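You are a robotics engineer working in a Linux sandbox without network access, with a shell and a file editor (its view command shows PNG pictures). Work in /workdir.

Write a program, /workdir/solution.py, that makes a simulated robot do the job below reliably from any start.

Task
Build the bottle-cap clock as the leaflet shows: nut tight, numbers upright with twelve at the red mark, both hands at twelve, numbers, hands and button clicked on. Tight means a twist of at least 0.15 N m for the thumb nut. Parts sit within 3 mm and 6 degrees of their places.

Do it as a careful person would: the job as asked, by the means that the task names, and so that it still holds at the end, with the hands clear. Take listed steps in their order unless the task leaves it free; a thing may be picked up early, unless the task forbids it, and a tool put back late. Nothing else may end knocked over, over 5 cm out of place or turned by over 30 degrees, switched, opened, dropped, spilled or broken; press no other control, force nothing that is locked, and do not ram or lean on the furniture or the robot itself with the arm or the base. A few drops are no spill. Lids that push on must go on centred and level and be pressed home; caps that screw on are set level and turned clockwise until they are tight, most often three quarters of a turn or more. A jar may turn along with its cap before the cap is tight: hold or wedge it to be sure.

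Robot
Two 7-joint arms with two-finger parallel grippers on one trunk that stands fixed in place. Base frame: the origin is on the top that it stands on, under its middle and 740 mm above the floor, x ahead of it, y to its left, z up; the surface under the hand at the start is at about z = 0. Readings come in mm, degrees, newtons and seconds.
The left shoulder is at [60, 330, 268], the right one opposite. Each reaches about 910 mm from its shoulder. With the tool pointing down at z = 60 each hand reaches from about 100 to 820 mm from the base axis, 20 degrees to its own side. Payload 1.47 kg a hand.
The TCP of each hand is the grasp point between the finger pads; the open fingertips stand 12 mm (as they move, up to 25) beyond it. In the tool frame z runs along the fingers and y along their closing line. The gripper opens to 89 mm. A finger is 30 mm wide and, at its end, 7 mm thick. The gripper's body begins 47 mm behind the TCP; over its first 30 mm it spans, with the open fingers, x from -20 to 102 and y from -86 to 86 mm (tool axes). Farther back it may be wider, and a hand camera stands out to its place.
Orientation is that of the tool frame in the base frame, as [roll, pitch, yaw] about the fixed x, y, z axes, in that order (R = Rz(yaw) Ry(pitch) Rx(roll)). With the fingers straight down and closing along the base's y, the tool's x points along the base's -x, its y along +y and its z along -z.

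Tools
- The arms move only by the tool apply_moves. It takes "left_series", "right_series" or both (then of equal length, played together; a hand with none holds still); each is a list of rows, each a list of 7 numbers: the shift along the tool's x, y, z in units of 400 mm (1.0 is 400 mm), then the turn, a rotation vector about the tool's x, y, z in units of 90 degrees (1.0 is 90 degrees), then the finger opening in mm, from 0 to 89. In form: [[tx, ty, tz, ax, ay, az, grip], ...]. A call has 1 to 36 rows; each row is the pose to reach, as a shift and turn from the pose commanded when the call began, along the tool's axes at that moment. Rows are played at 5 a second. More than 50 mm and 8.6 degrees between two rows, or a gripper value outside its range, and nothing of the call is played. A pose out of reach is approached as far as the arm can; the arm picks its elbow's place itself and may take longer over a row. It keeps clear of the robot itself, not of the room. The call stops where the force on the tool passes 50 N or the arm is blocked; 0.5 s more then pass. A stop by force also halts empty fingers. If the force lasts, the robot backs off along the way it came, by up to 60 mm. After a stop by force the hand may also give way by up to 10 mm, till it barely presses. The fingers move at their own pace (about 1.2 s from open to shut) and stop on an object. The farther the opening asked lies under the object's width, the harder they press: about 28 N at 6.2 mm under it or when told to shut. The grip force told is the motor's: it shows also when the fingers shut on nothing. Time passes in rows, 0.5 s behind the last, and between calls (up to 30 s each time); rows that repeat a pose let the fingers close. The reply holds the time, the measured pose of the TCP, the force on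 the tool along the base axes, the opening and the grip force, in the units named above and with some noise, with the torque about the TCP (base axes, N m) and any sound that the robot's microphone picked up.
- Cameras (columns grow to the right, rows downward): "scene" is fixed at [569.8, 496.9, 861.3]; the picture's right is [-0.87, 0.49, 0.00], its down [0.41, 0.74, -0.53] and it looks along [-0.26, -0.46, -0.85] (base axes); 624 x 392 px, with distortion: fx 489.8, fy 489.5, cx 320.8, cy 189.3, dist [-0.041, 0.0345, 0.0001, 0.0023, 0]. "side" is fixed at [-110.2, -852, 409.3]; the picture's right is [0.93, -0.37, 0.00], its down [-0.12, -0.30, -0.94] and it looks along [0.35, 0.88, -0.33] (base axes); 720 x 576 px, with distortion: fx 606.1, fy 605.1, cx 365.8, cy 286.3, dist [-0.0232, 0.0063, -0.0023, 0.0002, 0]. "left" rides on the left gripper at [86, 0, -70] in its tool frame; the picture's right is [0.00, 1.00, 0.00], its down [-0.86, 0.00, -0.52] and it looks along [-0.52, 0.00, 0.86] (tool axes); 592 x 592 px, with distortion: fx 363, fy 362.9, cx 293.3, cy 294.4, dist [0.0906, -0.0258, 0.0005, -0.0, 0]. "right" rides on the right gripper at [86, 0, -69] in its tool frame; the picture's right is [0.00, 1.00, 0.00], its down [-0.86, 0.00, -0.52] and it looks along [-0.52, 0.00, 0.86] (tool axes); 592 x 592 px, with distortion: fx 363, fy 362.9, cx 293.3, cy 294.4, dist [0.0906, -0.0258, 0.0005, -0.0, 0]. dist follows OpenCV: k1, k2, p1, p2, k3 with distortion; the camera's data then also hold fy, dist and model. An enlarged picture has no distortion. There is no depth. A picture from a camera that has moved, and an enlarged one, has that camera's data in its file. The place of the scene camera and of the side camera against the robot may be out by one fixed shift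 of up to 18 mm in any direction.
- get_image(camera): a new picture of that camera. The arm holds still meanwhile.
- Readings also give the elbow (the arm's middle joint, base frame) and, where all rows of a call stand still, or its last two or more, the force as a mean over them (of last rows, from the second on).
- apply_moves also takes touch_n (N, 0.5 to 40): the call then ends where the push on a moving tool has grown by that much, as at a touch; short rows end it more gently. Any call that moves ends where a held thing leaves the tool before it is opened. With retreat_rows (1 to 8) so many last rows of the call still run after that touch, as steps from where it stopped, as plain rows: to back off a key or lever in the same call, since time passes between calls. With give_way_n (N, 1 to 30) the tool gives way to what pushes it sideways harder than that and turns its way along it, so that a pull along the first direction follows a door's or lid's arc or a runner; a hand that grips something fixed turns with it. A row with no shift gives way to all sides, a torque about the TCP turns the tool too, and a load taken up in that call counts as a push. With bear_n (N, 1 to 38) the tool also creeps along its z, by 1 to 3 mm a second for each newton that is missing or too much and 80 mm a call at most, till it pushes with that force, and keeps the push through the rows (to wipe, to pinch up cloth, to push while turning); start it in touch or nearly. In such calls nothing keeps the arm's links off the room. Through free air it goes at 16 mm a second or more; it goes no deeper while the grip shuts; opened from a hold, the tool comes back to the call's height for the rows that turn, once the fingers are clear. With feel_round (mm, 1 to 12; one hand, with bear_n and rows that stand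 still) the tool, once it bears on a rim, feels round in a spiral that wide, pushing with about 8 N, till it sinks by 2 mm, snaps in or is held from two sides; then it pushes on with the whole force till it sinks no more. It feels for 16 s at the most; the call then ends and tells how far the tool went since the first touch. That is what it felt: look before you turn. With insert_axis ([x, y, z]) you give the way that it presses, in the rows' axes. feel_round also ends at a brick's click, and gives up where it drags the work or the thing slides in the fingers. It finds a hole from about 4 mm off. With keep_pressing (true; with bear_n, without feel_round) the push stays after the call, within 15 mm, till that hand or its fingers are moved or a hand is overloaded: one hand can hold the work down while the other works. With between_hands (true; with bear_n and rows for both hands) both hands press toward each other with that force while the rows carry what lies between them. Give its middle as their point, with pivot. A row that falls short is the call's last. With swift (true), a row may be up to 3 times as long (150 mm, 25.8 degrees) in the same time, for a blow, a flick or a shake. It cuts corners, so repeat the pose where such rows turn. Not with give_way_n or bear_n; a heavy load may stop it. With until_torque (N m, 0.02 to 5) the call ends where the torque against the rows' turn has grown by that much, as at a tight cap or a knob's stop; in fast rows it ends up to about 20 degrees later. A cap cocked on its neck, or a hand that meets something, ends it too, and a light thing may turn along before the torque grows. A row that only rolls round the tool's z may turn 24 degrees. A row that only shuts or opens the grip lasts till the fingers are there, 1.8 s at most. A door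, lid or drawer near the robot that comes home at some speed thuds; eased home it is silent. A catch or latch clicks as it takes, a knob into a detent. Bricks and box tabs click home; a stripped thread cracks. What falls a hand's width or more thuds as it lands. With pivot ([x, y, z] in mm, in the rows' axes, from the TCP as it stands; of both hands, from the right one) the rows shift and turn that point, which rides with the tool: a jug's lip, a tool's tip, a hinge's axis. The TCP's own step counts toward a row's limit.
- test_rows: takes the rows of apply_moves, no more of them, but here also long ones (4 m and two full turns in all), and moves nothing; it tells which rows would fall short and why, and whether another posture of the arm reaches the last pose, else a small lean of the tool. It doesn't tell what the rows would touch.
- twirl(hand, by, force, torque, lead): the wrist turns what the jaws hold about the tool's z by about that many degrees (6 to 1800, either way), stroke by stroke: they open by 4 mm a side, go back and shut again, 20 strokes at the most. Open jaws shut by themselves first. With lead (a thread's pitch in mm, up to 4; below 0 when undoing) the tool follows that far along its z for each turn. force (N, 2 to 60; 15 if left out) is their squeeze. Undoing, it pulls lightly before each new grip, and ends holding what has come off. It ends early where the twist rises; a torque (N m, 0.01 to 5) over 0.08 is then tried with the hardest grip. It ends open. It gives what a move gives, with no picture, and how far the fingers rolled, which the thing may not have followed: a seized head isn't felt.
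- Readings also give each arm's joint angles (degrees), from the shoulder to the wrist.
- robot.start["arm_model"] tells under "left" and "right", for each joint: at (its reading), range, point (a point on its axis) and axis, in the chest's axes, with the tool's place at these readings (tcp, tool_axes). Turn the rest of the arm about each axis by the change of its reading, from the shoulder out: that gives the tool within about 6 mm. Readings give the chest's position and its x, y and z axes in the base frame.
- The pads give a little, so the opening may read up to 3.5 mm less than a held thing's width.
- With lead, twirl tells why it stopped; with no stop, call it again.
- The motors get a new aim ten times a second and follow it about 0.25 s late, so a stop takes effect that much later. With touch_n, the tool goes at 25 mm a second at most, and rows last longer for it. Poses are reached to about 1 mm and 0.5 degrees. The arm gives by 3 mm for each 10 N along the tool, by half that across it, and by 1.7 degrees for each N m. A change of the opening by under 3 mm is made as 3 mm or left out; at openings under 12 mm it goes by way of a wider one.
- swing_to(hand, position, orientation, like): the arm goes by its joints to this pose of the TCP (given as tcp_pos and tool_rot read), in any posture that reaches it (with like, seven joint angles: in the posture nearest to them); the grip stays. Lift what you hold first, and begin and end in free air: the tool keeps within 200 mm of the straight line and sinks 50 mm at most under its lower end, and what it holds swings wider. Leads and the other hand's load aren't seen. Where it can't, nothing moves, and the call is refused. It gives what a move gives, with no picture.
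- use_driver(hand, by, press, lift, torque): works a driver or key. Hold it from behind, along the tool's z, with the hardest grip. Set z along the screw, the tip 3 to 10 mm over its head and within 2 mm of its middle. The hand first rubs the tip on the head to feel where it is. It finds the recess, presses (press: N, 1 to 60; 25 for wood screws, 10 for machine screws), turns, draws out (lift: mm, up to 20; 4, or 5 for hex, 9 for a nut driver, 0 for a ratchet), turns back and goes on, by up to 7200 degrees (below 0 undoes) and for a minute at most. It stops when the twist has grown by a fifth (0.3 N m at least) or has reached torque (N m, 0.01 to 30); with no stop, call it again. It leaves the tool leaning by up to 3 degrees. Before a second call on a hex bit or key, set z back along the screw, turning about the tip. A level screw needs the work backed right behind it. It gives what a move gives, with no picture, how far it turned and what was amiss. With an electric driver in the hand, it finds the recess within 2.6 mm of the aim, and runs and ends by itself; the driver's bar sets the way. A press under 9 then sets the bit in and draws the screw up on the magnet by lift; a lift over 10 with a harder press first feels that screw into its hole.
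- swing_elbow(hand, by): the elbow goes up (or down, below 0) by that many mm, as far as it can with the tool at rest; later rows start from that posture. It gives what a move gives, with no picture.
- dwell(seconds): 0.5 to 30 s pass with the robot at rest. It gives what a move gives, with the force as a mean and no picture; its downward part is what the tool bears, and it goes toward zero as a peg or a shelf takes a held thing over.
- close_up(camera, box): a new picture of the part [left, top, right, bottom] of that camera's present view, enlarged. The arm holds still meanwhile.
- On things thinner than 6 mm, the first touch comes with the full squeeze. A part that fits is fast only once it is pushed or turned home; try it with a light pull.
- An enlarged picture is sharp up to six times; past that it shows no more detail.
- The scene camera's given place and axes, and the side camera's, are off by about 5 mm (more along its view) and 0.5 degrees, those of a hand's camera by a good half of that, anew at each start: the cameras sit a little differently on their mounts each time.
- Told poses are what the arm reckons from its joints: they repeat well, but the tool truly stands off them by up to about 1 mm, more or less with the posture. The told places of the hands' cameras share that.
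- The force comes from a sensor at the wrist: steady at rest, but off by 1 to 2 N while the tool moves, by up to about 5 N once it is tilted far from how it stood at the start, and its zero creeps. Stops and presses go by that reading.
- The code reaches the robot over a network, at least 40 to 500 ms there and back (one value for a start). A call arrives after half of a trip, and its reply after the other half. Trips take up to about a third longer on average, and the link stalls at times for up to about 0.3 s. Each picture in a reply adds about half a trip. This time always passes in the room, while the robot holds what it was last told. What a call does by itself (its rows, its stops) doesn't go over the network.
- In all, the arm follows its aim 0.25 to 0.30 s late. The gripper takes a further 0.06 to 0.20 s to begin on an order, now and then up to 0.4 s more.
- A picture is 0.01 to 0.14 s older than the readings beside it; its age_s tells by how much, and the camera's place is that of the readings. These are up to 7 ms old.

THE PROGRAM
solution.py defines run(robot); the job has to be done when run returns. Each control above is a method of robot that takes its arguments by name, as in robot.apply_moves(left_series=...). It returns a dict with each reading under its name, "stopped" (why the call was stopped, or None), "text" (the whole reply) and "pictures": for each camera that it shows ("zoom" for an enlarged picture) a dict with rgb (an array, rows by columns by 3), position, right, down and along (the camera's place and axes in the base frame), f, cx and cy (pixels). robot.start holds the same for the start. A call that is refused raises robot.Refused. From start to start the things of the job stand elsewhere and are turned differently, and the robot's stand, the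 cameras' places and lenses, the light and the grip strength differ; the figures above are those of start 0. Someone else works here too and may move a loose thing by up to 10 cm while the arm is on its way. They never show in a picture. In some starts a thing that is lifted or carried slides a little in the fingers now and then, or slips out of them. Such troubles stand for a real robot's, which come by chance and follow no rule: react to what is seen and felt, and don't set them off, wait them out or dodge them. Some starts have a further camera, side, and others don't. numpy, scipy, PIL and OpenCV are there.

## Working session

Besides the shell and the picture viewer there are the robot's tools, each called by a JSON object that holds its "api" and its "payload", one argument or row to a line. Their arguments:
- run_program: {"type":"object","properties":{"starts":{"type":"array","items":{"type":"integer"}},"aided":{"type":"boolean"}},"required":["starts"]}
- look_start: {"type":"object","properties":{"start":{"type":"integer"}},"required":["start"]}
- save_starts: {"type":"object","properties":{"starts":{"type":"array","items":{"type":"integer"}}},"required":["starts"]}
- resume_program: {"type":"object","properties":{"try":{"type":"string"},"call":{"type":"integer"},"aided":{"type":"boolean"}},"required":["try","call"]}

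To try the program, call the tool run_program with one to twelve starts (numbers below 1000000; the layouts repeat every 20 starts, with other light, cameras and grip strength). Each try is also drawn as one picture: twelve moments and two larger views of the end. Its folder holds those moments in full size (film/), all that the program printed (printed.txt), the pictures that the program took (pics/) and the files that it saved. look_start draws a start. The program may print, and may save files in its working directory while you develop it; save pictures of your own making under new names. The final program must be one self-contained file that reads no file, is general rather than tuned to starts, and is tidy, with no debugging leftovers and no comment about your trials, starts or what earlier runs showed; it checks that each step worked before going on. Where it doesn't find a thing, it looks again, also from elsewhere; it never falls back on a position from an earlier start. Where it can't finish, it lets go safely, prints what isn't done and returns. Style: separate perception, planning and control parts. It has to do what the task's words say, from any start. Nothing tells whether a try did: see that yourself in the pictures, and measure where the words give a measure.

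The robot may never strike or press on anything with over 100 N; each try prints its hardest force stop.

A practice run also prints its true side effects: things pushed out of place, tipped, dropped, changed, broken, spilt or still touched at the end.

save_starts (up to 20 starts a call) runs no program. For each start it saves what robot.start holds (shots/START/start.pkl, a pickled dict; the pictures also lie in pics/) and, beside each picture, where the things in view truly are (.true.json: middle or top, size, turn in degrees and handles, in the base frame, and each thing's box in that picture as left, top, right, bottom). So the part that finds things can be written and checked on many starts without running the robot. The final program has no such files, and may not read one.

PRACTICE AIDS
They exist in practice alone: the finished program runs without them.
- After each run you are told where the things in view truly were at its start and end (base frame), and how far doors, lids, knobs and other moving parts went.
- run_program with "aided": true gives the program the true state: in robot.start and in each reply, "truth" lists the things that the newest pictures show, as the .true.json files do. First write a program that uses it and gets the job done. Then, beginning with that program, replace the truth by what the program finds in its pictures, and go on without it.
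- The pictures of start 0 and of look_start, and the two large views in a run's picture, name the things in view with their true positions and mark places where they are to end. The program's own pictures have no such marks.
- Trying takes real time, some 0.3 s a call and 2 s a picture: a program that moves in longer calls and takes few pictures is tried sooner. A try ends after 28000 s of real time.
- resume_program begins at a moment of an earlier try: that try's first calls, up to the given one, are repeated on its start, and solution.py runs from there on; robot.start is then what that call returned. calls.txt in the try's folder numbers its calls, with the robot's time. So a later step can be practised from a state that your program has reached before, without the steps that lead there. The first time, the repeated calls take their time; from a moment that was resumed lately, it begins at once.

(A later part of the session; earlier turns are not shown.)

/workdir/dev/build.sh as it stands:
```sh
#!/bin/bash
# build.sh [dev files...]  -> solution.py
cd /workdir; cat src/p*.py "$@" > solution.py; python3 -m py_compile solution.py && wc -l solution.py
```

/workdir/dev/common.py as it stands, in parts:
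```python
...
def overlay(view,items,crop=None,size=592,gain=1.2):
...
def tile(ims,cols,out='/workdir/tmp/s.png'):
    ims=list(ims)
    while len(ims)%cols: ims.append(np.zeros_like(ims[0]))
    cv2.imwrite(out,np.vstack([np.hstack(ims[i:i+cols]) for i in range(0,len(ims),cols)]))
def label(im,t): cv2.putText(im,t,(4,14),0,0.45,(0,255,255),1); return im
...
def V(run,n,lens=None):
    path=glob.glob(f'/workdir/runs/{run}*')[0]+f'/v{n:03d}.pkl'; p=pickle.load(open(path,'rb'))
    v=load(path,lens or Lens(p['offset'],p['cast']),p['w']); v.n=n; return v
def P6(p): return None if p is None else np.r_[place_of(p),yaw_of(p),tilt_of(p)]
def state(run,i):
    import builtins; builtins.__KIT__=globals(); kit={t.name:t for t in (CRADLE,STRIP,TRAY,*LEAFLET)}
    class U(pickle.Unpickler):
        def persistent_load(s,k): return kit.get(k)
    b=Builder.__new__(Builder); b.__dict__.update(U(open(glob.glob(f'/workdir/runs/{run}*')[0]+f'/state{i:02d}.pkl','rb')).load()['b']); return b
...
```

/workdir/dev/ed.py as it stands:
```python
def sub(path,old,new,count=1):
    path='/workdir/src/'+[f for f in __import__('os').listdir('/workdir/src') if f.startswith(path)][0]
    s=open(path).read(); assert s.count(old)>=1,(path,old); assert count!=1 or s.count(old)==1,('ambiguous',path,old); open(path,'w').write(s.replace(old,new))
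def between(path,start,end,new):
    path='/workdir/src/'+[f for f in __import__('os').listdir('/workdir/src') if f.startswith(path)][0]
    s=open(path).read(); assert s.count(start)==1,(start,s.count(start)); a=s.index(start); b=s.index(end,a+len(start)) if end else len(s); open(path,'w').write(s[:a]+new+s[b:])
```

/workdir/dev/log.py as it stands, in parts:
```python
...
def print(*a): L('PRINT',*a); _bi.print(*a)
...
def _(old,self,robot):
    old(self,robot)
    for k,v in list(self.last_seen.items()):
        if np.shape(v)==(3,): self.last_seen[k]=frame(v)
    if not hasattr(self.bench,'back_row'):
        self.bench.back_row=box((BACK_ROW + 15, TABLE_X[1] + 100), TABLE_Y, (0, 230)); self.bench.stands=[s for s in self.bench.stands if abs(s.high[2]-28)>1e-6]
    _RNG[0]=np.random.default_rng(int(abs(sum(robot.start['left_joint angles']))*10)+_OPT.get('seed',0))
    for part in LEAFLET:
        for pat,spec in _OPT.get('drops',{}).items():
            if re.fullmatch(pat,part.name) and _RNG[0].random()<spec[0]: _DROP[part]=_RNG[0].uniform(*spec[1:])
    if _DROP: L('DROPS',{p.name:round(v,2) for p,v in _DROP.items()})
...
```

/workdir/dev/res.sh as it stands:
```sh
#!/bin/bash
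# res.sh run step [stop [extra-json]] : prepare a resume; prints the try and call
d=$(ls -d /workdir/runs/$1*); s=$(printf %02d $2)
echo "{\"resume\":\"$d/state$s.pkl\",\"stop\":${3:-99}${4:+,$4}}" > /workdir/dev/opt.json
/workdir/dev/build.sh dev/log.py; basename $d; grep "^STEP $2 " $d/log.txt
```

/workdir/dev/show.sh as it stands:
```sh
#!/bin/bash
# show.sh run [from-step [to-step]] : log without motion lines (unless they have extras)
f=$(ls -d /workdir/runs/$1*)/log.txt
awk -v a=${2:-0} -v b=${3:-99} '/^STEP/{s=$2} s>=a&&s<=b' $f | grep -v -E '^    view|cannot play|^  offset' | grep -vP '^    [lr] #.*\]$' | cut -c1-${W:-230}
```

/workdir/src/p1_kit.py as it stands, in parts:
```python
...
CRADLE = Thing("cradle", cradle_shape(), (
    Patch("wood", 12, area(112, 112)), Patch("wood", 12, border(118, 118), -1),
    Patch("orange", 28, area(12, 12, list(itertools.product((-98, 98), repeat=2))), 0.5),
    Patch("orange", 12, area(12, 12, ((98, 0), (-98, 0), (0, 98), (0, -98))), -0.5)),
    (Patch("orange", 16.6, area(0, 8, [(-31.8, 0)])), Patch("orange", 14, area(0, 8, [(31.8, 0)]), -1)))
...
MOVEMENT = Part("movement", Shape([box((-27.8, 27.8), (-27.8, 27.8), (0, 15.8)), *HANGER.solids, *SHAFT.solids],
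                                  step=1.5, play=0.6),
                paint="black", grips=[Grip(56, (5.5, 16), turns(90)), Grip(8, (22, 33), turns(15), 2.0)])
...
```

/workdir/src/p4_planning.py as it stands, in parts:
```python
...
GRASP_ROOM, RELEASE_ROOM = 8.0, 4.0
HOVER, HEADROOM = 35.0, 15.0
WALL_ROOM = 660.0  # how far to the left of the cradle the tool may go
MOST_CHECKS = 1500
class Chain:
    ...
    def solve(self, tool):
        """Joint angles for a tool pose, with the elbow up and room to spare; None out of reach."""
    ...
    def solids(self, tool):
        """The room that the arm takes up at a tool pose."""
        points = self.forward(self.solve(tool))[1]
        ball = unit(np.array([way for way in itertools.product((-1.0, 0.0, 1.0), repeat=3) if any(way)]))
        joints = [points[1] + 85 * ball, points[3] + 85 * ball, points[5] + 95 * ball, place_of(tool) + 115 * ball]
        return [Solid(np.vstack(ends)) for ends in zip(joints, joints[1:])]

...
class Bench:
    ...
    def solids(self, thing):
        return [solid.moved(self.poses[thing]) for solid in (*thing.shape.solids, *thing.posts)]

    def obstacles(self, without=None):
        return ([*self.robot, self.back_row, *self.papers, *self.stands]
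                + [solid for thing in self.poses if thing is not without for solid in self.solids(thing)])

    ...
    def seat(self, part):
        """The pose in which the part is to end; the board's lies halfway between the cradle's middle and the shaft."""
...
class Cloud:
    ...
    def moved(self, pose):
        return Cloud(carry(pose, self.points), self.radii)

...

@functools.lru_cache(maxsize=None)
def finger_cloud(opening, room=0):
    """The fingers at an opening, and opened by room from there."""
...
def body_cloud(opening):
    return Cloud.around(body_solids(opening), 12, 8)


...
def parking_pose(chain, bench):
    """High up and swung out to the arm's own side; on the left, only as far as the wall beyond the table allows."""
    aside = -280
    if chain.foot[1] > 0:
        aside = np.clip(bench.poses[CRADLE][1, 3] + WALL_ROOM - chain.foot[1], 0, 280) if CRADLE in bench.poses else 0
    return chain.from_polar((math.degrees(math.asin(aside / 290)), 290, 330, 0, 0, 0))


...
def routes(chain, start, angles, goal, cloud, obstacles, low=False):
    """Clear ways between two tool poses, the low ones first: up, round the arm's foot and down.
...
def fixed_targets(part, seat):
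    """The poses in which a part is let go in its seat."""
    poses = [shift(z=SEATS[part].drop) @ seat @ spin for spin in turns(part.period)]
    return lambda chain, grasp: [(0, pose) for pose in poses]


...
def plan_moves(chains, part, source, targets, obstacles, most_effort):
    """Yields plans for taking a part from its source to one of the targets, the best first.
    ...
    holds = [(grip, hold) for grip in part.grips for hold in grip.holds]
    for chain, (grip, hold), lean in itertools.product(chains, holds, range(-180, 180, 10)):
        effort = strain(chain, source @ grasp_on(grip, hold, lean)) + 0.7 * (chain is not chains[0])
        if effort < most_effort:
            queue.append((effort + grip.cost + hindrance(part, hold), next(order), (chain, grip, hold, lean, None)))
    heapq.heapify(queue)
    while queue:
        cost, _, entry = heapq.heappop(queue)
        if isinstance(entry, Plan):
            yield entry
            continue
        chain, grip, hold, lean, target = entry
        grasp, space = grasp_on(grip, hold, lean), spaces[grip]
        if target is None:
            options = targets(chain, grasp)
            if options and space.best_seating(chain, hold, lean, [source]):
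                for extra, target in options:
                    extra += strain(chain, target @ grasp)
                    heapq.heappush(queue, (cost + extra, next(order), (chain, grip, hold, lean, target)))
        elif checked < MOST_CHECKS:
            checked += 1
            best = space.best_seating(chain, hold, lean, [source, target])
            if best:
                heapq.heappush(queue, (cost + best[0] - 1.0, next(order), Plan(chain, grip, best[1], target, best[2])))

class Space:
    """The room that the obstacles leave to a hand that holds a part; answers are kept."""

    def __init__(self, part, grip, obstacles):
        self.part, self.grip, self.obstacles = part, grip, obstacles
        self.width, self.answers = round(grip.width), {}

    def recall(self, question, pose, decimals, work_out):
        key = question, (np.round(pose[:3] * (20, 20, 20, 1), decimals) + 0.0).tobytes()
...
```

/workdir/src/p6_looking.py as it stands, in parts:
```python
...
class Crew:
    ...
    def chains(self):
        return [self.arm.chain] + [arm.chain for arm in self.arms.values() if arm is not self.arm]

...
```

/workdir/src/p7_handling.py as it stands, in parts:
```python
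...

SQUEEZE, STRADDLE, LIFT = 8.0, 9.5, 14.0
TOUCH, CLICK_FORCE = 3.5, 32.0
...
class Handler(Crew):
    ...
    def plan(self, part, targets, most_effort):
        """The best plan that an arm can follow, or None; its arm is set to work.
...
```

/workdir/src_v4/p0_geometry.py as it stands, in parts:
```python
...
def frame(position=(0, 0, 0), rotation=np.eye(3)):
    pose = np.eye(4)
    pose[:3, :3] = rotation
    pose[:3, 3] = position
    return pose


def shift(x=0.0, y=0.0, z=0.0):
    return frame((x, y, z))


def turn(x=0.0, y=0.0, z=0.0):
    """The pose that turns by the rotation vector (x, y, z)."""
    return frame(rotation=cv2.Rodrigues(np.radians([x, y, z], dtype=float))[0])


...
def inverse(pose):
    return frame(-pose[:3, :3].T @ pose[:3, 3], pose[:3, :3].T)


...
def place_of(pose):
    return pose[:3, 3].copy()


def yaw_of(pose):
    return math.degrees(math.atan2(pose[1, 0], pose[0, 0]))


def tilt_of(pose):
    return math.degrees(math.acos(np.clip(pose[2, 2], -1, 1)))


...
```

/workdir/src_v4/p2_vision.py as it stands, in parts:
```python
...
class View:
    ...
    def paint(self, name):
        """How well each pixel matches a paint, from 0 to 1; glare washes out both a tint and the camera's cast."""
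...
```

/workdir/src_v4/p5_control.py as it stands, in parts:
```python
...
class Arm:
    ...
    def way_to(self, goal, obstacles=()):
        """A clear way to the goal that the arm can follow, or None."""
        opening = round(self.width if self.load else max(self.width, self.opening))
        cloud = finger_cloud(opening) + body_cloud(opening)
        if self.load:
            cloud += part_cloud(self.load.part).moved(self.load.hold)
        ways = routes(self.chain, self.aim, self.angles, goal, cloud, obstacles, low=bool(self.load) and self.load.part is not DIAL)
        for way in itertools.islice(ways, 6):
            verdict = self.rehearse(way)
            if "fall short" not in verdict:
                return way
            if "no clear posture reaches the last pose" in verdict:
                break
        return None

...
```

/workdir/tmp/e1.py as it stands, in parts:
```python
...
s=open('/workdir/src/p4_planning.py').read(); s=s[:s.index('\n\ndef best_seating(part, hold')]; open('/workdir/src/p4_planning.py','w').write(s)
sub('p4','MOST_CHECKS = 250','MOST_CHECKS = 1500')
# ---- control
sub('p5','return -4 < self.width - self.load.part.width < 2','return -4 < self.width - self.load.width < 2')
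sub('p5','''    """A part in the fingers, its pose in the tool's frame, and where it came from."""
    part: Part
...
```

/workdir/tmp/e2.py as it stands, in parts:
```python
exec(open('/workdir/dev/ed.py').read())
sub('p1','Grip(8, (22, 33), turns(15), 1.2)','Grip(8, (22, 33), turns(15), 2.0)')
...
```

```bash
cd /workdir && cat > tmp/e.py <<'EOF'
exec(open('dev/ed.py').read())
sub('p4','''        if isinstance(entry, Plan):
            yield entry
            continue
''','''        if isinstance(entry, Plan):
            if has_route(entry, part, source, obstacles):
                yield entry
            elif checked > MOST_CHECKS:
                return
            checked += 50
            continue
''')
sub('p4','''class Space:''','''def has_route(plan, part, source, obstacles):
    start, goal = (shift(z=height) @ pose @ plan.grasp for height, pose in ((LIFT, source), (HOVER, plan.target)))
    cloud = hand_cloud(round(plan.grip.width)) + part_cloud(part).moved(inverse(plan.grasp))
    return any(routes(plan.chain, start, plan.chain.solve(start), goal, cloud, obstacles))


class Space:''')
sub('p4','''@functools.lru_cache(maxsize=None)
def part_cloud''','''def hand_cloud(opening):
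    return finger_cloud(opening) + body_cloud(opening)


@functools.lru_cache(maxsize=None)
def part_cloud''')
sub('p4','HOVER, HEADROOM = 35.0, 15.0','LIFT, HOVER, HEADROOM = 14.0, 35.0, 15.0')
sub('p7','SQUEEZE, STRADDLE, LIFT = 8.0, 9.5, 14.0','SQUEEZE, STRADDLE = 8.0, 9.5')
sub('p5','''        opening = round(self.width if self.load else max(self.width, self.opening))
        cloud = finger_cloud(opening) + body_cloud(opening)
''','''        cloud = hand_cloud(round(self.width if self.load else max(self.width, self.opening)))
''')
EOF
python3 tmp/e.py; cat > tmp/t.py <<'EOF'
exec(open('/workdir/dev/common.py').read())
import time
b=state('037_start39',1); bench=b.bench
for c,o in itertools.permutations(b.chains): c.neighbour=o.solids(parking_pose(o,bench)); print(P6(parking_pose(o,bench)),[(s.low.round(),s.high.round()) for s in c.neighbour])
bench.poses[MOVEMENT]=frame((67.4,128.2,0.3))@turn(z=40.3); bench.poses[CRADLE]=frame((346.6,-100,0))
tl=lambda p: np.r_[place_of(p),yaw_of(p),180-tilt_of(p)].round(1)
t=time.time()
for p in itertools.islice(plan_moves(b.chains[::-1],MOVEMENT,bench.poses[MOVEMENT],fixed_targets(MOVEMENT,bench.seat(MOVEMENT)),bench.obstacles(MOVEMENT),3.5),5):
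    print(p.chain.foot,p.grip.width,tl(bench.poses[MOVEMENT]@p.grasp),tl(p.target@p.grasp),time.time()-t)
EOF
python3 tmp/t.py
```

```text
[245.23 553.27 330.    50.35 180.  ] [(array([-111.,  142.,  183.]), array([145., 415., 619.])), (array([-111.,  142.,  449.]), array([292., 590., 672.])), (array([102., 400., 215.]), array([360., 668., 672.]))]
[ 135.53 -610.01  330.    -74.91  180.  ] [(array([ -60., -415.,  183.]), array([ 145., -115.,  619.])), (array([ -60., -632.,  449.]), array([ 211., -115.,  672.])), (array([  21., -725.,  215.]), array([ 251., -442.,  672.]))]
[ 60.17 329.99   0.  ] 8 [ 69.4 125.9  45.1 -49.7  10. ] [ 346.6 -103.    56.8  -90.    10. ] 1.0275688171386719
[ 60.17 329.99   0.  ] 8 [ 69.9 126.5  45.1 -34.7  10. ] [ 347.4 -102.9   56.8  -75.    10. ] 1.066101312637329
[ 60.17 329.99   0.  ] 8 [ 70.3 127.2  45.1 -19.7  10. ] [ 348.1 -102.6   56.8  -60.    10. ] 1.2177844047546387
[ 60.17 329.99   0.  ] 8 [ 68.2 127.2  46.  -49.7  20. ] [ 346.6 -101.3   57.7  -90.    20. ] 2.701488733291626
[ 60.17 329.99   0.  ] 8 [ 68.5 127.5  46.  -34.7  20. ] [ 346.9 -101.3   57.7  -75.    20. ] 2.7418758869171143
```

```bash
cd /workdir && python3 - <<'EOF'
s=open('dev/log.py').read()
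s=s.replace("""    _RNG[0]=np.random""","""    for c,o in itertools.permutations(self.chains):
        if not hasattr(c,'neighbour'): c.neighbour=o.solids(parking_pose(o,self.bench))
    _RNG[0]=np.random""")
open('dev/log.py','w').write(s)
EOF
dev/res.sh 031_start69 6 12 '"drops":{"cap.*":[1,0.1,0.9]}'
```

```text
2768 solution.py
031_start69
STEP 6 cap 12 after call 257 real 368
```

{"api": "resume_program", "payload": {
  "try": "031_start69",
  "call": 257
}}

```text
start 69: the program ran to its end; ended at 3048 s after 1790 calls; force stops 0; side effects: none; picture: runs/038_start69/film.png
truly, at the start (base frame, mm): clock movement middle [215.0, 521.0, 29.0], turned 102.0 degrees; clock face board middle [426.0, 433.0, 42.0], turned -75.0 degrees; steel washer middle [390.0, -43.0, 21.0], turned -76.0 degrees; number cap middle [104.0, -4.0, 26.0], turned -47.0 degrees; number cap middle [130.0, -49.0, 26.0], turned -84.0 degrees; number cap middle [157.0, -94.0, 26.0], turned -54.0 degrees; number cap middle [184.0, -138.0, 26.0], turned -29.0 degrees; number cap middle [148.0, 22.0, 26.0], turned -69.0 degrees; number cap middle [175.0, -22.0, 26.0], turned -41.0 degrees; number cap middle [202.0, -67.0, 26.0], turned -91.0 degrees; number cap middle [228.0, -112.0, 26.0], turned -51.0 degrees; number cap middle [193.0, 49.0, 26.0], turned -74.0 degrees; number cap middle [220.0, 4.0, 26.0], turned -35.0 degrees; number cap middle [246.0, -40.0, 26.0], turned -65.0 degrees; number cap middle [273.0, -85.0, 26.0], turned -24.0 degrees; thumb nut middle [532.0, 87.0, 5.0], turned 167.0 degrees
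truly, at the end (base frame, mm): 
Setback: INJECTED drop.
Setback: INJECTED drop.
Setback: the cap 3 does not come to lie upright.
Setback: the cap 3 does not come to lie upright.
Setback: the cap 3 does not come to lie upright.
Setback: the cap 3 does not come to lie upright.
Setback: the cap 3 does not come to lie upright.
Setback: the cap 3 does not come to lie upright.
Setback: the cap 3 does not come to lie upright.
Setback: INJECTED drop.
Setback: INJECTED drop.
Setback: no grasp of the cap 9 is clear.
Setback: INJECTED drop.
Setback: INJECTED drop.
Not fitted: cap 3, cap 1, cap 4, cap 7, cap 10, cap 2, cap 5, cap 8, cap 11, hour hand, minute hand, button.
```

```bash
cd /workdir && W=200 dev/show.sh 038 6 7 | grep -v "^  offset" | head -110
```

```text
STEP 6 cap 12 after call 257 real 0
  plan cap 12 L grasp [175.3, -22.4, 45.6, -24.5, 0.0] to [428.0, 199.0, 59.9, -75.5, 0.1] part [428.01, 199.0, 37.33, -0.54, 0.05] room 8.0 hold [0.0, -0.0, 22.59] cpu 0.64
 > take cap 12
  refine cap 12 v [1] [175.05, -22.58, 23.12, 48.92, 0.0] d [-0.33, 0.05, 0.12, 0.0, 0.0, -1.61] shown 1.0
 > insert cap 12
INJECT cap 12 at [196.02, -15.81, 50.64]
PRINT Setback: INJECTED drop.
 > let_go
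 > search cap 12
 > read_caps
  tray [188.17, -45.19, 0.0, 30.56, 0.0] {4: [183.0, -138.0, 23.0, 61.0], 11: [157.0, -93.0, 23.0, 36.0], 7: [104.0, -4.0, 23.0, 41.0], 2: [130.0, -48.0, 23.0, 6.0], 12: [173.0, -23.0, 23.0, 56.0], 1:
  plan cap 12 L grasp [173.1, -23.2, 45.6, -19.4, 0.0] to [428.0, 199.0, 59.9, -75.5, 0.1] part [428.01, 199.0, 37.33, -0.54, 0.05] room 8.0 hold [0.0, -0.0, 22.59] cpu 0.31
 > take cap 12
  refine cap 12 v [3] [173.35, -23.66, 23.04, 57.4, 0.0] d [-0.23, -0.47, 0.04, 0.0, 0.0, 1.84] shown 1.0
 > insert cap 12
 > check_load
  held cap 12 v 4 [427.78, 199.83, 49.68, -0.09, 0.5] tool d [-0.32, -0.28, -0.25, 0.42, 0.07, -0.21] shown 1.0
  agree dial [5] [346.32, 200.01, 27.91, -0.53, 0.07] 0.9
    l #297 595.3 [428.9, 198.4, 60.7, -76.0, 0.3] w 31.0 F [0.6, -0.1, 0.8] stopped in row 6 (left hand): TOUCH
 > aim cap 12
  refine cap 12 v [6] [428.01, 199.04, 38.46, -0.35, 0.2] d [-0.66, -0.36, 0.08, 0.19, -0.05, 0.24] shown 1.0
 > touch_top cap 12
    l #303 602.6 [428.9, 199.1, 69.1, -76.0, 0.2] w 0.0 F [0.2, 0.0, 1.2] stopped in row 6 (left hand): TOUCH
 > press_home cap 12
    l #304 604.8 [429.0, 199.1, 67.9, -76.0, 0.2] w 0.0 F [-3.4, 0.0, 9.8] heard: snap
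 > confirm cap 12
  refine cap 12 v [7] [428.3, 198.76, 37.75, -0.41, 0.08] d [0.3, -0.29, -0.71, -0.26, 0.0, -0.06] shown 1.0
STEP 7 cap 3 after call 310 real 53
  plan cap 3 L grasp [193.2, 49.1, 45.6, -44.4, 0.0] to [345.6, 118.0, 59.6, -60.5, 0.1] part [345.56, 118.0, 37.01, -0.53, 0.07] room 8.0 hold [-0.0, -0.0, 22.59] cpu 0.29
 > take cap 3
  refine cap 3 v [8] [193.22, 48.6, 23.08, 15.53, 0.0] d [-0.14, -0.46, 0.08, 0.0, 0.0, -0.03] shown 1.0
 > insert cap 3
INJECT cap 3 at [309.41, 92.32, 62.39]
PRINT Setback: INJECTED drop.
 > let_go
 > search cap 3
 > read_caps
  tray [188.95, -45.24, 0.0, 30.56, 0.0] {6: [247.0, -41.0, 23.0, 26.0], 4: [184.0, -138.0, 23.0, 61.0], 7: [104.0, -4.0, 23.0, 41.0], 9: [149.0, 23.0, 23.0, 21.0], 10: [220.0, 4.0, 23.0, 56.0], 2: [1
  tray [188.06, -45.22, 0.0, 30.55, 0.0] {11: [156.0, -93.0, 23.0, 36.0], 7: [104.0, -4.0, 23.0, 41.0], 4: [183.0, -138.0, 23.0, 61.0], 1: [228.0, -112.0, 23.0, 41.0], 2: [130.0, -49.0, 23.0, 6.0], 5:
 > locate cap 3 [292.81, 48.03, 4.0]
  near cap 3 [12, 13, 14] [296.96, 44.74, 6.0, -1.72, 179.35] shown 0.64 cpu 1.59
 > put_aside cap 3 [296.96, 44.74, 6.0]
  plan cap 3 NONE cpu 0.6
  plan cap 3 NONE cpu 0.58
  plan cap 3 L grasp [296.7, 44.8, 26.6, -46.7, 0.6] to [310.0, 20.0, 27.3, -51.1, 0.0] part [310.0, 20.0, 6.7, -6.11, 180.0] room 8.0 hold [0.0, -0.0, 20.59] cpu 0.21
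 > take cap 3
  refine cap 3 v [15] [297.11, 44.26, 6.53, -1.7, 178.43] d [0.17, 0.48, -0.53, 1.4, -1.5, -0.0] shown 0.67
 > check_load
  held cap 3 v 16 [309.79, 20.04, 26.27, -6.0, 179.13] tool d [-0.05, 0.15, 0.54, 0.05, -0.91, -0.0] shown 0.72
 > set_down
 > locate cap 3 [310.0, 20.0, 3.35]
  near cap 3 [17, 18, 19] [310.23, 20.01, 6.04, -64.49, 178.86] shown 0.65 cpu 1.44
 > put_aside cap 3 [310.23, 20.01, 6.04]
  plan cap 3 NONE cpu 0.6
  plan cap 3 NONE cpu 0.61
  plan cap 3 L grasp [309.8, 20.0, 27.1, -49.5, 1.1] to [310.0, 20.0, 27.8, -51.1, 0.0] part [310.0, 20.0, 6.7, -66.11, 180.0] room 8.0 hold [0.0, -0.0, 21.09] cpu 0.2
 > take cap 3
  refine cap 3 v [20] [310.39, 19.54, 6.74, -64.47, 178.43] d [0.5, 0.05, -0.7, -0.78, -2.0, 0.0] shown 0.69
 > check_load
  held cap 3 v 21 [310.3, 20.72, 25.33, -66.16, 179.06] tool d [-0.64, 0.06, 1.0, 0.05, -1.1, -0.0] shown 0.72
 > set_down
 > locate cap 3 [310.0, 20.0, 3.35]
  near cap 3 [22, 23, 24] [311.13, 19.74, 5.76, -12.82, 178.9] shown 0.66 cpu 1.43
 > put_aside cap 3 [311.13, 19.74, 5.76]
  plan cap 3 NONE cpu 0.6
  plan cap 3 NONE cpu 0.61
  plan cap 3 L grasp [310.8, 19.5, 26.8, -57.8, 1.1] to [310.0, 20.0, 27.8, -51.1, 0.0] part [310.0, 20.0, 6.7, -6.11, 180.0] room 8.0 hold [0.0, -0.0, 21.09] cpu 0.17
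 > take cap 3
  refine cap 3 v [25] [311.17, 19.11, 6.52, -12.8, 178.41] d [0.19, 0.6, -0.77, 0.65, -1.14, 0.0] shown 0.69
 > check_load
  held cap 3 v 26 [310.2, 20.42, 26.07, -6.19, 178.71] tool d [-0.23, -0.21, 0.84, -0.95, -0.71, 0.0] shown 0.72
 > set_down
 > locate cap 3 [310.0, 20.0, 3.35]
  near cap 3 [27, 28, 29] [310.24, 19.97, 6.11, 0.43, 178.9] shown 0.65 cpu 1.46
 > put_aside cap 3 [310.24, 19.97, 6.11]
  plan cap 3 NONE cpu 0.6
  plan cap 3 NONE cpu 0.61
  plan cap 3 L grasp [309.8, 19.9, 27.2, -44.6, 1.1] to [310.0, 20.0, 27.8, -51.1, 0.0] part [310.0, 20.0, 6.7, -6.11, 180.0] room 8.0 hold [0.0, -0.0, 21.09] cpu 0.21
 > take cap 3
  refine cap 3 v [30] [310.21, 19.47, 6.48, 0.45, 178.43] d [-0.02, 0.51, -0.37, 1.34, -1.24, -0.0] shown 0.68
 > check_load
  held cap 3 v 31 [310.29, 21.12, 25.57, -5.73, 178.34] tool d [-0.64, -0.63, 0.71, -0.48, -1.52, -0.01] shown 0.71
 > set_down
 > locate cap 3 [310.0, 20.0, 3.35]
  near cap 3 [32, 33, 34] [310.37, 20.3, 5.79, 7.63, 179.0] shown 0.65 cpu 1.43
 > put_aside cap 3 [310.37, 20.3, 5.79]
  plan cap 3 NONE cpu 0.58
  plan cap 3 NONE cpu 0.59
  plan cap 3 L grasp [310.0, 20.4, 26.9, -52.4, 1.0] to [310.0, 20.0, 27.8, -51.1, 0.0] part [310.0, 20.0, 6.7, 8.89, 180.0] room 8.0 hold [0.0, -0.0, 21.09] cpu 0.17
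 > take cap 3
  refine cap 3 v [35] [310.16, 19.73, 6.66, 7.64, 178.86] d [-0.27, 0.55, -0.87, 1.34, -0.52, -0.0] shown 0.68
 > check_load
  held cap 3 v 36 [310.12, 19.94, 25.86, 8.85, 178.66] tool d [0.1, 0.06, 0.79, -0.52, -1.44, -0.0] shown 0.7
 > set_down
 > locate cap 3 [310.0, 20.0, 3.35]
  near cap 3 [37, 38, 39] [309.84, 20.11, 6.07, -8.88, 179.52] shown 0.65 cpu 1.43
 > put_aside cap 3 [309.84, 20.11, 6.07]
  plan cap 3 NONE cpu 0.57
  plan cap 3 NONE cpu 0.58
  plan cap 3 L grasp [309.7, 20.1, 26.7, -53.9, 0.5] to [310.0, 20.0, 27.3, -51.1, 0.0] part [310.0, 20.0, 6.7, -6.11, 180.0] room 8.0 hold [0.0, -0.0, 20.59] cpu 0.17
 > take cap 3
  refine cap 3 v [40] [309.96, 19.34, 7.01, -8.87, 179.18] d [0.24, 0.74, -0.94, 0.73, -0.7, -0.0] shown 0.69
 > check_load
  held cap 3 v 41 [309.61, 20.49, 25.33, -5.87, 179.27] tool d [-0.04, -0.39, 0.88, 0.22, -0.48, -0.0] shown 0.71
 > set_down
 > locate cap 3 [310.0, 20.0, 3.35]
  near cap 3 [42, 43, 44] [310.13, 20.08, 5.99, 5.38, 179.13] shown 0.65 cpu 1.48
PRINT Setback: the cap 3 does not come to lie upright.
 > let_go
 > put_aside cap 3 [310.13, 20.08, 5.99]
```

```bash
cd /workdir && W=180 dev/show.sh 038 8 12 | grep -v "^  offset\|^  tray\|TOUCH\|touch_top\|press_home" | head -120
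```

```text
STEP 8 cap 6 after call 1557 real 991
  plan cap 6 L grasp [245.8, -40.7, 45.6, -34.4, 0.0] to [264.3, 200.7, 59.7, -60.5, 0.1] part [264.32, 200.76, 37.1, -0.53, 0.07] room 8.0 hold [-0.0, -0.0, 22.59] cpu 0.36
 > take cap 6
  refine cap 6 v [225] [246.41, -40.76, 23.09, 24.62, 0.0] d [0.56, -0.37, 0.09, 0.0, 0.0, -0.93] shown 1.0
 > insert cap 6
INJECT cap 6 at [257.72, -14.83, 50.34]
PRINT Setback: INJECTED drop.
 > let_go
 > search cap 6
 > read_caps
 > locate cap 6 [255.73, -39.94, 30.0]
  near cap 6 [229, 230, 231] [252.46, -32.86, 21.56, -27.09, 36.81] shown 1.0 cpu 3.16
  agree posts [229, 230, 231] [188.05, -44.64, 0.0, 30.57, 0.0] 0.85
  refine cap 6 v [229, 230, 231] [252.47, -32.86, 21.56, -27.11, 36.8] d [0.0, 0.0, 0.0, 0.02, -0.01, -0.04] shown 1.0
  refine cap 8 v [229, 230, 231] [272.42, -85.52, 23.0, 65.55, 0.0] d [0.0, 0.0, 0.0, 0.0, 0.0, 0.0] shown 0.0
 > put_aside cap 6 [252.47, -32.86, 21.56]
  plan cap 6 L grasp [259.7, -23.8, 45.4, -129.5, 36.8] to [312.3, -164.5, 26.1, -63.0, 0.0] part [310.0, -160.0, 0.0, 42.03, 0.0] room 8.0 hold [-5.0, -0.0, 26.09] cpu 10.71
 > take cap 6
  refine cap 6 v [232] [252.18, -32.97, 21.98, -27.03, 36.86] d [-0.26, -0.41, 0.18, -0.09, -0.11, 0.02] shown 1.0
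 > check_load
  held cap 6 v 233 [310.22, -160.06, 19.91, 41.27, 0.92] tool d [-0.32, -0.38, 0.26, -0.38, 0.62, 0.75] shown 1.0
 > set_down
 > locate cap 6 [310.0, -160.0, 3.35]
  near cap 6 [234, 235, 236] [309.98, -159.76, -0.03, 41.72, 0.83] shown 1.0 cpu 1.77
  refine cap 6 v [234, 235, 236] [309.92, -159.83, -0.04, 41.75, 0.0] d [-0.09, -0.01, -0.02, 0.0, 0.0, 0.03] shown 1.0
  plan cap 6 L grasp [309.9, -159.8, 26.0, -33.3, 0.0] to [264.3, 200.7, 63.2, -75.5, 0.1] part [264.32, 200.76, 37.1, -0.53, 0.07] room 8.0 hold [0.0, -0.0, 26.09] cpu 1.13
 > take cap 6
  refine cap 6 v [237] [309.93, -160.01, 0.13, 41.77, 0.0] d [-0.12, -0.14, 0.17, 0.0, 0.0, 0.02] shown 1.0
 > insert cap 6
 > check_load
  held cap 6 v 238 [263.69, 200.85, 50.64, -0.38, 1.11] tool d [-0.21, 0.04, -0.61, -0.69, -0.66, -0.05] shown 1.0
  agree dial [239] [346.45, 199.62, 28.17, -0.5, 0.13] 0.87
 > aim cap 6
  refine cap 6 v [240] [264.39, 199.93, 38.38, -0.5, 0.35] d [-0.21, -0.29, -0.06, 0.43, 0.2, -0.13] shown 1.0
    l #1642 2275.8 [264.7, 200.0, 67.9, -75.5, 0.3] w 0.0 F [-3.9, 0.7, 12.9] heard: snap
 > confirm cap 6
  refine cap 6 v [241] [264.22, 200.01, 37.66, -0.58, 0.21] d [-0.17, 0.08, -0.72, -0.17, -0.07, -0.08] shown 1.0
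STEP 9 cap 9 after call 1648 real 1092
  plan cap 9 L grasp [148.1, 22.2, 45.6, -9.4, 0.0] to [347.1, 281.6, 60.1, -30.5, 0.1] part [347.15, 281.6, 37.52, -0.5, 0.13] room 8.0 hold [-0.0, -0.0, 22.59] cpu 0.28
 > take cap 9
  refine cap 9 v [242] [148.45, 22.26, 23.01, 20.6, 0.0] d [0.35, -0.1, 0.01, 0.0, 0.0, 0.05] shown 1.0
 > insert cap 9
INJECT cap 9 at [165.61, 43.14, 73.8]
PRINT Setback: INJECTED drop.
 > let_go
 > search cap 9
 > read_caps
 > locate cap 9 [152.26, 27.58, 30.0]
  near cap 9 [246, 247, 248] [145.77, 31.58, 21.86, 1.73, 37.23] shown 1.0 cpu 2.48
  agree posts [246, 247, 248] [187.44, -44.81, 0.0, 30.26, 0.0] 0.59
  refine cap 9 v [246, 247, 248] [145.77, 31.58, 21.86, 1.73, 37.22] d [0.0, 0.0, 0.0, 0.01, -0.0, -0.01] shown 1.0
 > put_aside cap 9 [145.77, 31.58, 21.86]
  plan cap 9 L grasp [141.8, 46.7, 44.9, -76.3, 7.2] to [267.4, -181.1, 30.3, 22.4, 20.0] part [270.54, -179.78, 2.73, 97.6, 10.0] room 8.0 hold [12.62, -0.0, 24.79] cpu 4.6
 > take cap 9
  refine cap 9 v [249] [145.48, 31.45, 21.94, 1.78, 37.03] d [-0.28, -0.18, 0.03, 0.22, -0.07, 0.01] shown 1.0
 > check_load
  held cap 9 v 250 [270.67, -179.26, 22.02, 97.94, 10.33] tool d [0.52, 0.05, -0.02, -0.63, 0.17, -0.22] shown 1.0
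 > set_down
 > locate cap 9 [270.0, -180.0, 6.03]
  near cap 9 [251, 252, 253] [269.88, -179.62, -0.5, 97.21, 0.43] shown 1.0 cpu 1.67
  refine cap 9 v [251, 252, 253] [269.93, -179.64, -0.49, 97.28, 0.0] d [-0.03, -0.05, 0.01, 0.0, 0.0, 0.07] shown 1.0
  plan cap 9 NONE cpu 2.96
 > put_aside cap 9 [308.54, 50.98, 18.52]
  plan cap 9 NONE cpu 5.68
PRINT Setback: no grasp of the cap 9 is clear.
 > let_go
 > search cap 9
 > read_caps
 > locate cap 9 [271.53, -194.3, 4.0]
  near cap 9 [267, 268, 269] [270.08, -179.51, 0.18, 97.26, 0.39] shown 1.0 cpu 1.78
  refine cap 9 v [267, 268, 269] [270.12, -179.54, 0.19, 97.39, 0.0] d [-0.04, -0.04, 0.01, 0.0, 0.0, 0.13] shown 1.0
  plan cap 9 L grasp [270.1, -179.5, 26.3, 37.4, 0.0] to [347.1, 281.5, 63.6, -60.5, 0.1] part [347.15, 281.6, 37.52, -0.5, 0.13] room 8.0 hold [0.0, -0.0, 26.09] cpu 1.49
 > take cap 9
  refine cap 9 v [270] [270.27, -179.71, 0.4, 97.39, 0.0] d [-0.19, -0.12, 0.21, 0.0, 0.0, -0.0] shown 1.0
 > insert cap 9
 > check_load
  held cap 9 v 271 [346.51, 282.08, 51.52, -1.08, 0.55] tool d [-0.7, -0.38, -0.11, -0.35, -0.23, 0.57] shown 1.0
  agree dial [272] [345.68, 199.83, 28.0, -0.52, 0.06] 0.88
 > aim cap 9
  refine cap 9 v [273] [346.44, 282.19, 38.35, -0.6, 0.22] d [-0.16, -0.1, -0.06, 0.27, -0.17, -0.02] shown 1.0
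    l #1805 2585.4 [346.7, 281.6, 67.9, -60.3, 0.3] w 0.0 F [-2.0, -2.7, 10.9] heard: snap
 > confirm cap 9
  refine cap 9 v [274] [346.67, 281.74, 37.59, -0.67, 0.18] d [0.23, -0.44, -0.76, -0.08, -0.09, -0.07] shown 1.0
STEP 10 cap 1 after call 1811 real 1281
  plan cap 1 L grasp [232.1, -113.6, 45.6, -19.4, 0.0] to [418.8, 153.8, 59.8, -60.5, 0.1] part [416.31, 158.19, 37.24, -0.52, 0.06] room 8.0 hold [-5.0, -0.0, 22.59] cpu 0.42
 > take cap 1
  refine cap 1 v [275] [228.4, -111.89, 22.98, 38.72, 0.0] d [0.78, -0.65, -0.02, 0.0, 0.0, -1.84] shown 1.0
 > insert cap 1
INJECT cap 1 at [301.23, -51.62, 50.93]
PRINT Setback: INJECTED drop.
 > let_go
 > search cap 1
 > read_caps
PRINT SKIPPED cap 1 the cap 1 is nowhere to be seen
 > let_go
STEP 11 cap 4 after call 1885 real 1357
  plan cap 4 L grasp [183.9, -138.3, 45.6, -29.4, 0.0] to [304.0, 129.2, 59.7, -90.5, 0.1] part [304.03, 129.18, 37.13, -0.52, 0.06] room 8.0 hold [0.0, -0.0, 22.59] cpu 0.44
 > take cap 4
  refine cap 4 v [289] [183.74, -138.8, 23.05, 60.64, 0.0] d [-0.51, -0.06, 0.05, 0.0, 0.0, 0.08] shown 1.0
 > insert cap 4
INJECT cap 4 at [219.33, -100.29, 50.42]
PRINT Setback: INJECTED drop.
 > let_go
 > search cap 4
 > read_caps
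 > locate cap 4 [225.0, -100.43, 30.0]
  near cap 4 [303, 304, 305] [217.46, -109.67, 21.94, 26.97, 36.78] shown 1.0 cpu 3.06
  agree posts [303, 304, 305] [188.34, -44.59, 0.0, 30.6, 0.0] 0.6
  refine cap 4 v [303, 304, 305] [217.46, -109.67, 21.94, 26.96, 36.78] d [0.0, -0.0, -0.0, -0.0, -0.0, -0.0] shown 1.0
  refine cap 5 v [303, 304, 305] [201.63, -66.95, 23.01, -1.23, 0.52] d [-0.68, 0.19, 0.01, 0.52, 0.07, -1.8] shown 1.0
  refine cap 8 v [303, 304, 305] [273.27, -85.61, 23.0, 65.57, 0.0] d [0.0, 0.0, 0.0, 0.0, 0.0, 0.0] shown 0.0
 > put_aside cap 4 [217.46, -109.67, 21.94]
  plan cap 4 L grasp [218.4, -109.3, 47.7, -9.0, 16.8] to [280.4, -175.7, 27.7, 22.4, 5.0] part [270.8, -179.67, 4.06, 53.25, 15.0] room 8.0 hold [-8.23, -0.0, 24.45] cpu 9.93
 > take cap 4
  refine cap 4 v [306] [217.87, -109.85, 21.99, 26.89, 36.73] d [0.28, -0.28, -0.22, 0.01, 0.06, -0.04] shown 1.0
 > check_load
  held cap 4 v 307 [271.01, -178.73, 23.84, 51.61, 16.43] tool d [0.24, -0.56, -0.26, 1.83, 1.36, 1.33] shown 1.0
 > set_down
 > locate cap 4 [270.0, -180.0, 7.3]
  near cap 4 [308, 309, 310] None shown False cpu 1.63
```

```bash
cd /workdir && awk '/^STEP/{s=$2} s>=10' runs/038*/log.txt | grep -P "^    view|>|near|PRINT" | tr '\n' ';' | cut -c1-1500; cat > tmp/t.py <<'EOF'
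exec(open('/workdir/dev/common.py').read())
ims=[]
for n in (278,279,308,309):
    v=V('038',n); ims+=[label(overlay(v,[],size=500),str(n)),cv2.resize(cv2.cvtColor((v.paint('yellow')*255).astype(np.uint8),cv2.COLOR_GRAY2BGR),(500,500))]
tile(ims,4)
EOF
python3 tmp/t.py
```

```text
 > take cap 1;    view 275 l #1816; > insert cap 1;PRINT Setback: INJECTED drop.; > let_go; > search cap 1; > read_caps;    view 276 l #1834;    view 277 l #1838;    view 278 l #1841;    view 279 l #1844;    view 280 l #1847;    view 281 l #1850;    view 282 l #1854;    view 283 l #1858;    view 284 r #1864;    view 285 r #1868;    view 286 r #1872;    view 287 l #1878;    view 288 l #1882;PRINT SKIPPED cap 1 the cap 1 is nowhere to be seen; > let_go; > take cap 4;    view 289 l #1890; > insert cap 4;PRINT Setback: INJECTED drop.; > let_go; > search cap 4; > read_caps;    view 290 l #1908;    view 291 l #1912;    view 292 l #1915;    view 293 l #1918;    view 294 l #1921;    view 295 l #1924;    view 296 l #1928;    view 297 l #1932;    view 298 r #1938;    view 299 r #1942;    view 300 r #1946;    view 301 l #1952;    view 302 l #1956; > locate cap 4 [225.0, -100.43, 30.0];    view 303 l #1959;    view 304 l #1962;    view 305 l #1965;  near cap 4 [303, 304, 305] [217.46, -109.67, 21.94, 26.97, 36.78] shown 1.0 cpu 3.06; > put_aside cap 4 [217.46, -109.67, 21.94]; > take cap 4;    view 306 l #1970; > check_load;    view 307 l #1977; > set_down; > locate cap 4 [270.0, -180.0, 7.3];    view 308 l #1983;    view 309 l #1986;    view 310 l #1989;  near cap 4 [308, 309, 310] None shown False cpu 1.63; > search cap 4; > read_caps;    view 311 l #1993;    view 312 l #1998;    view 313 l #2001;    view 314 l #2004;    view 315 l #2007;    view 316 l #2010;    view 317 l #2014;    vi
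```

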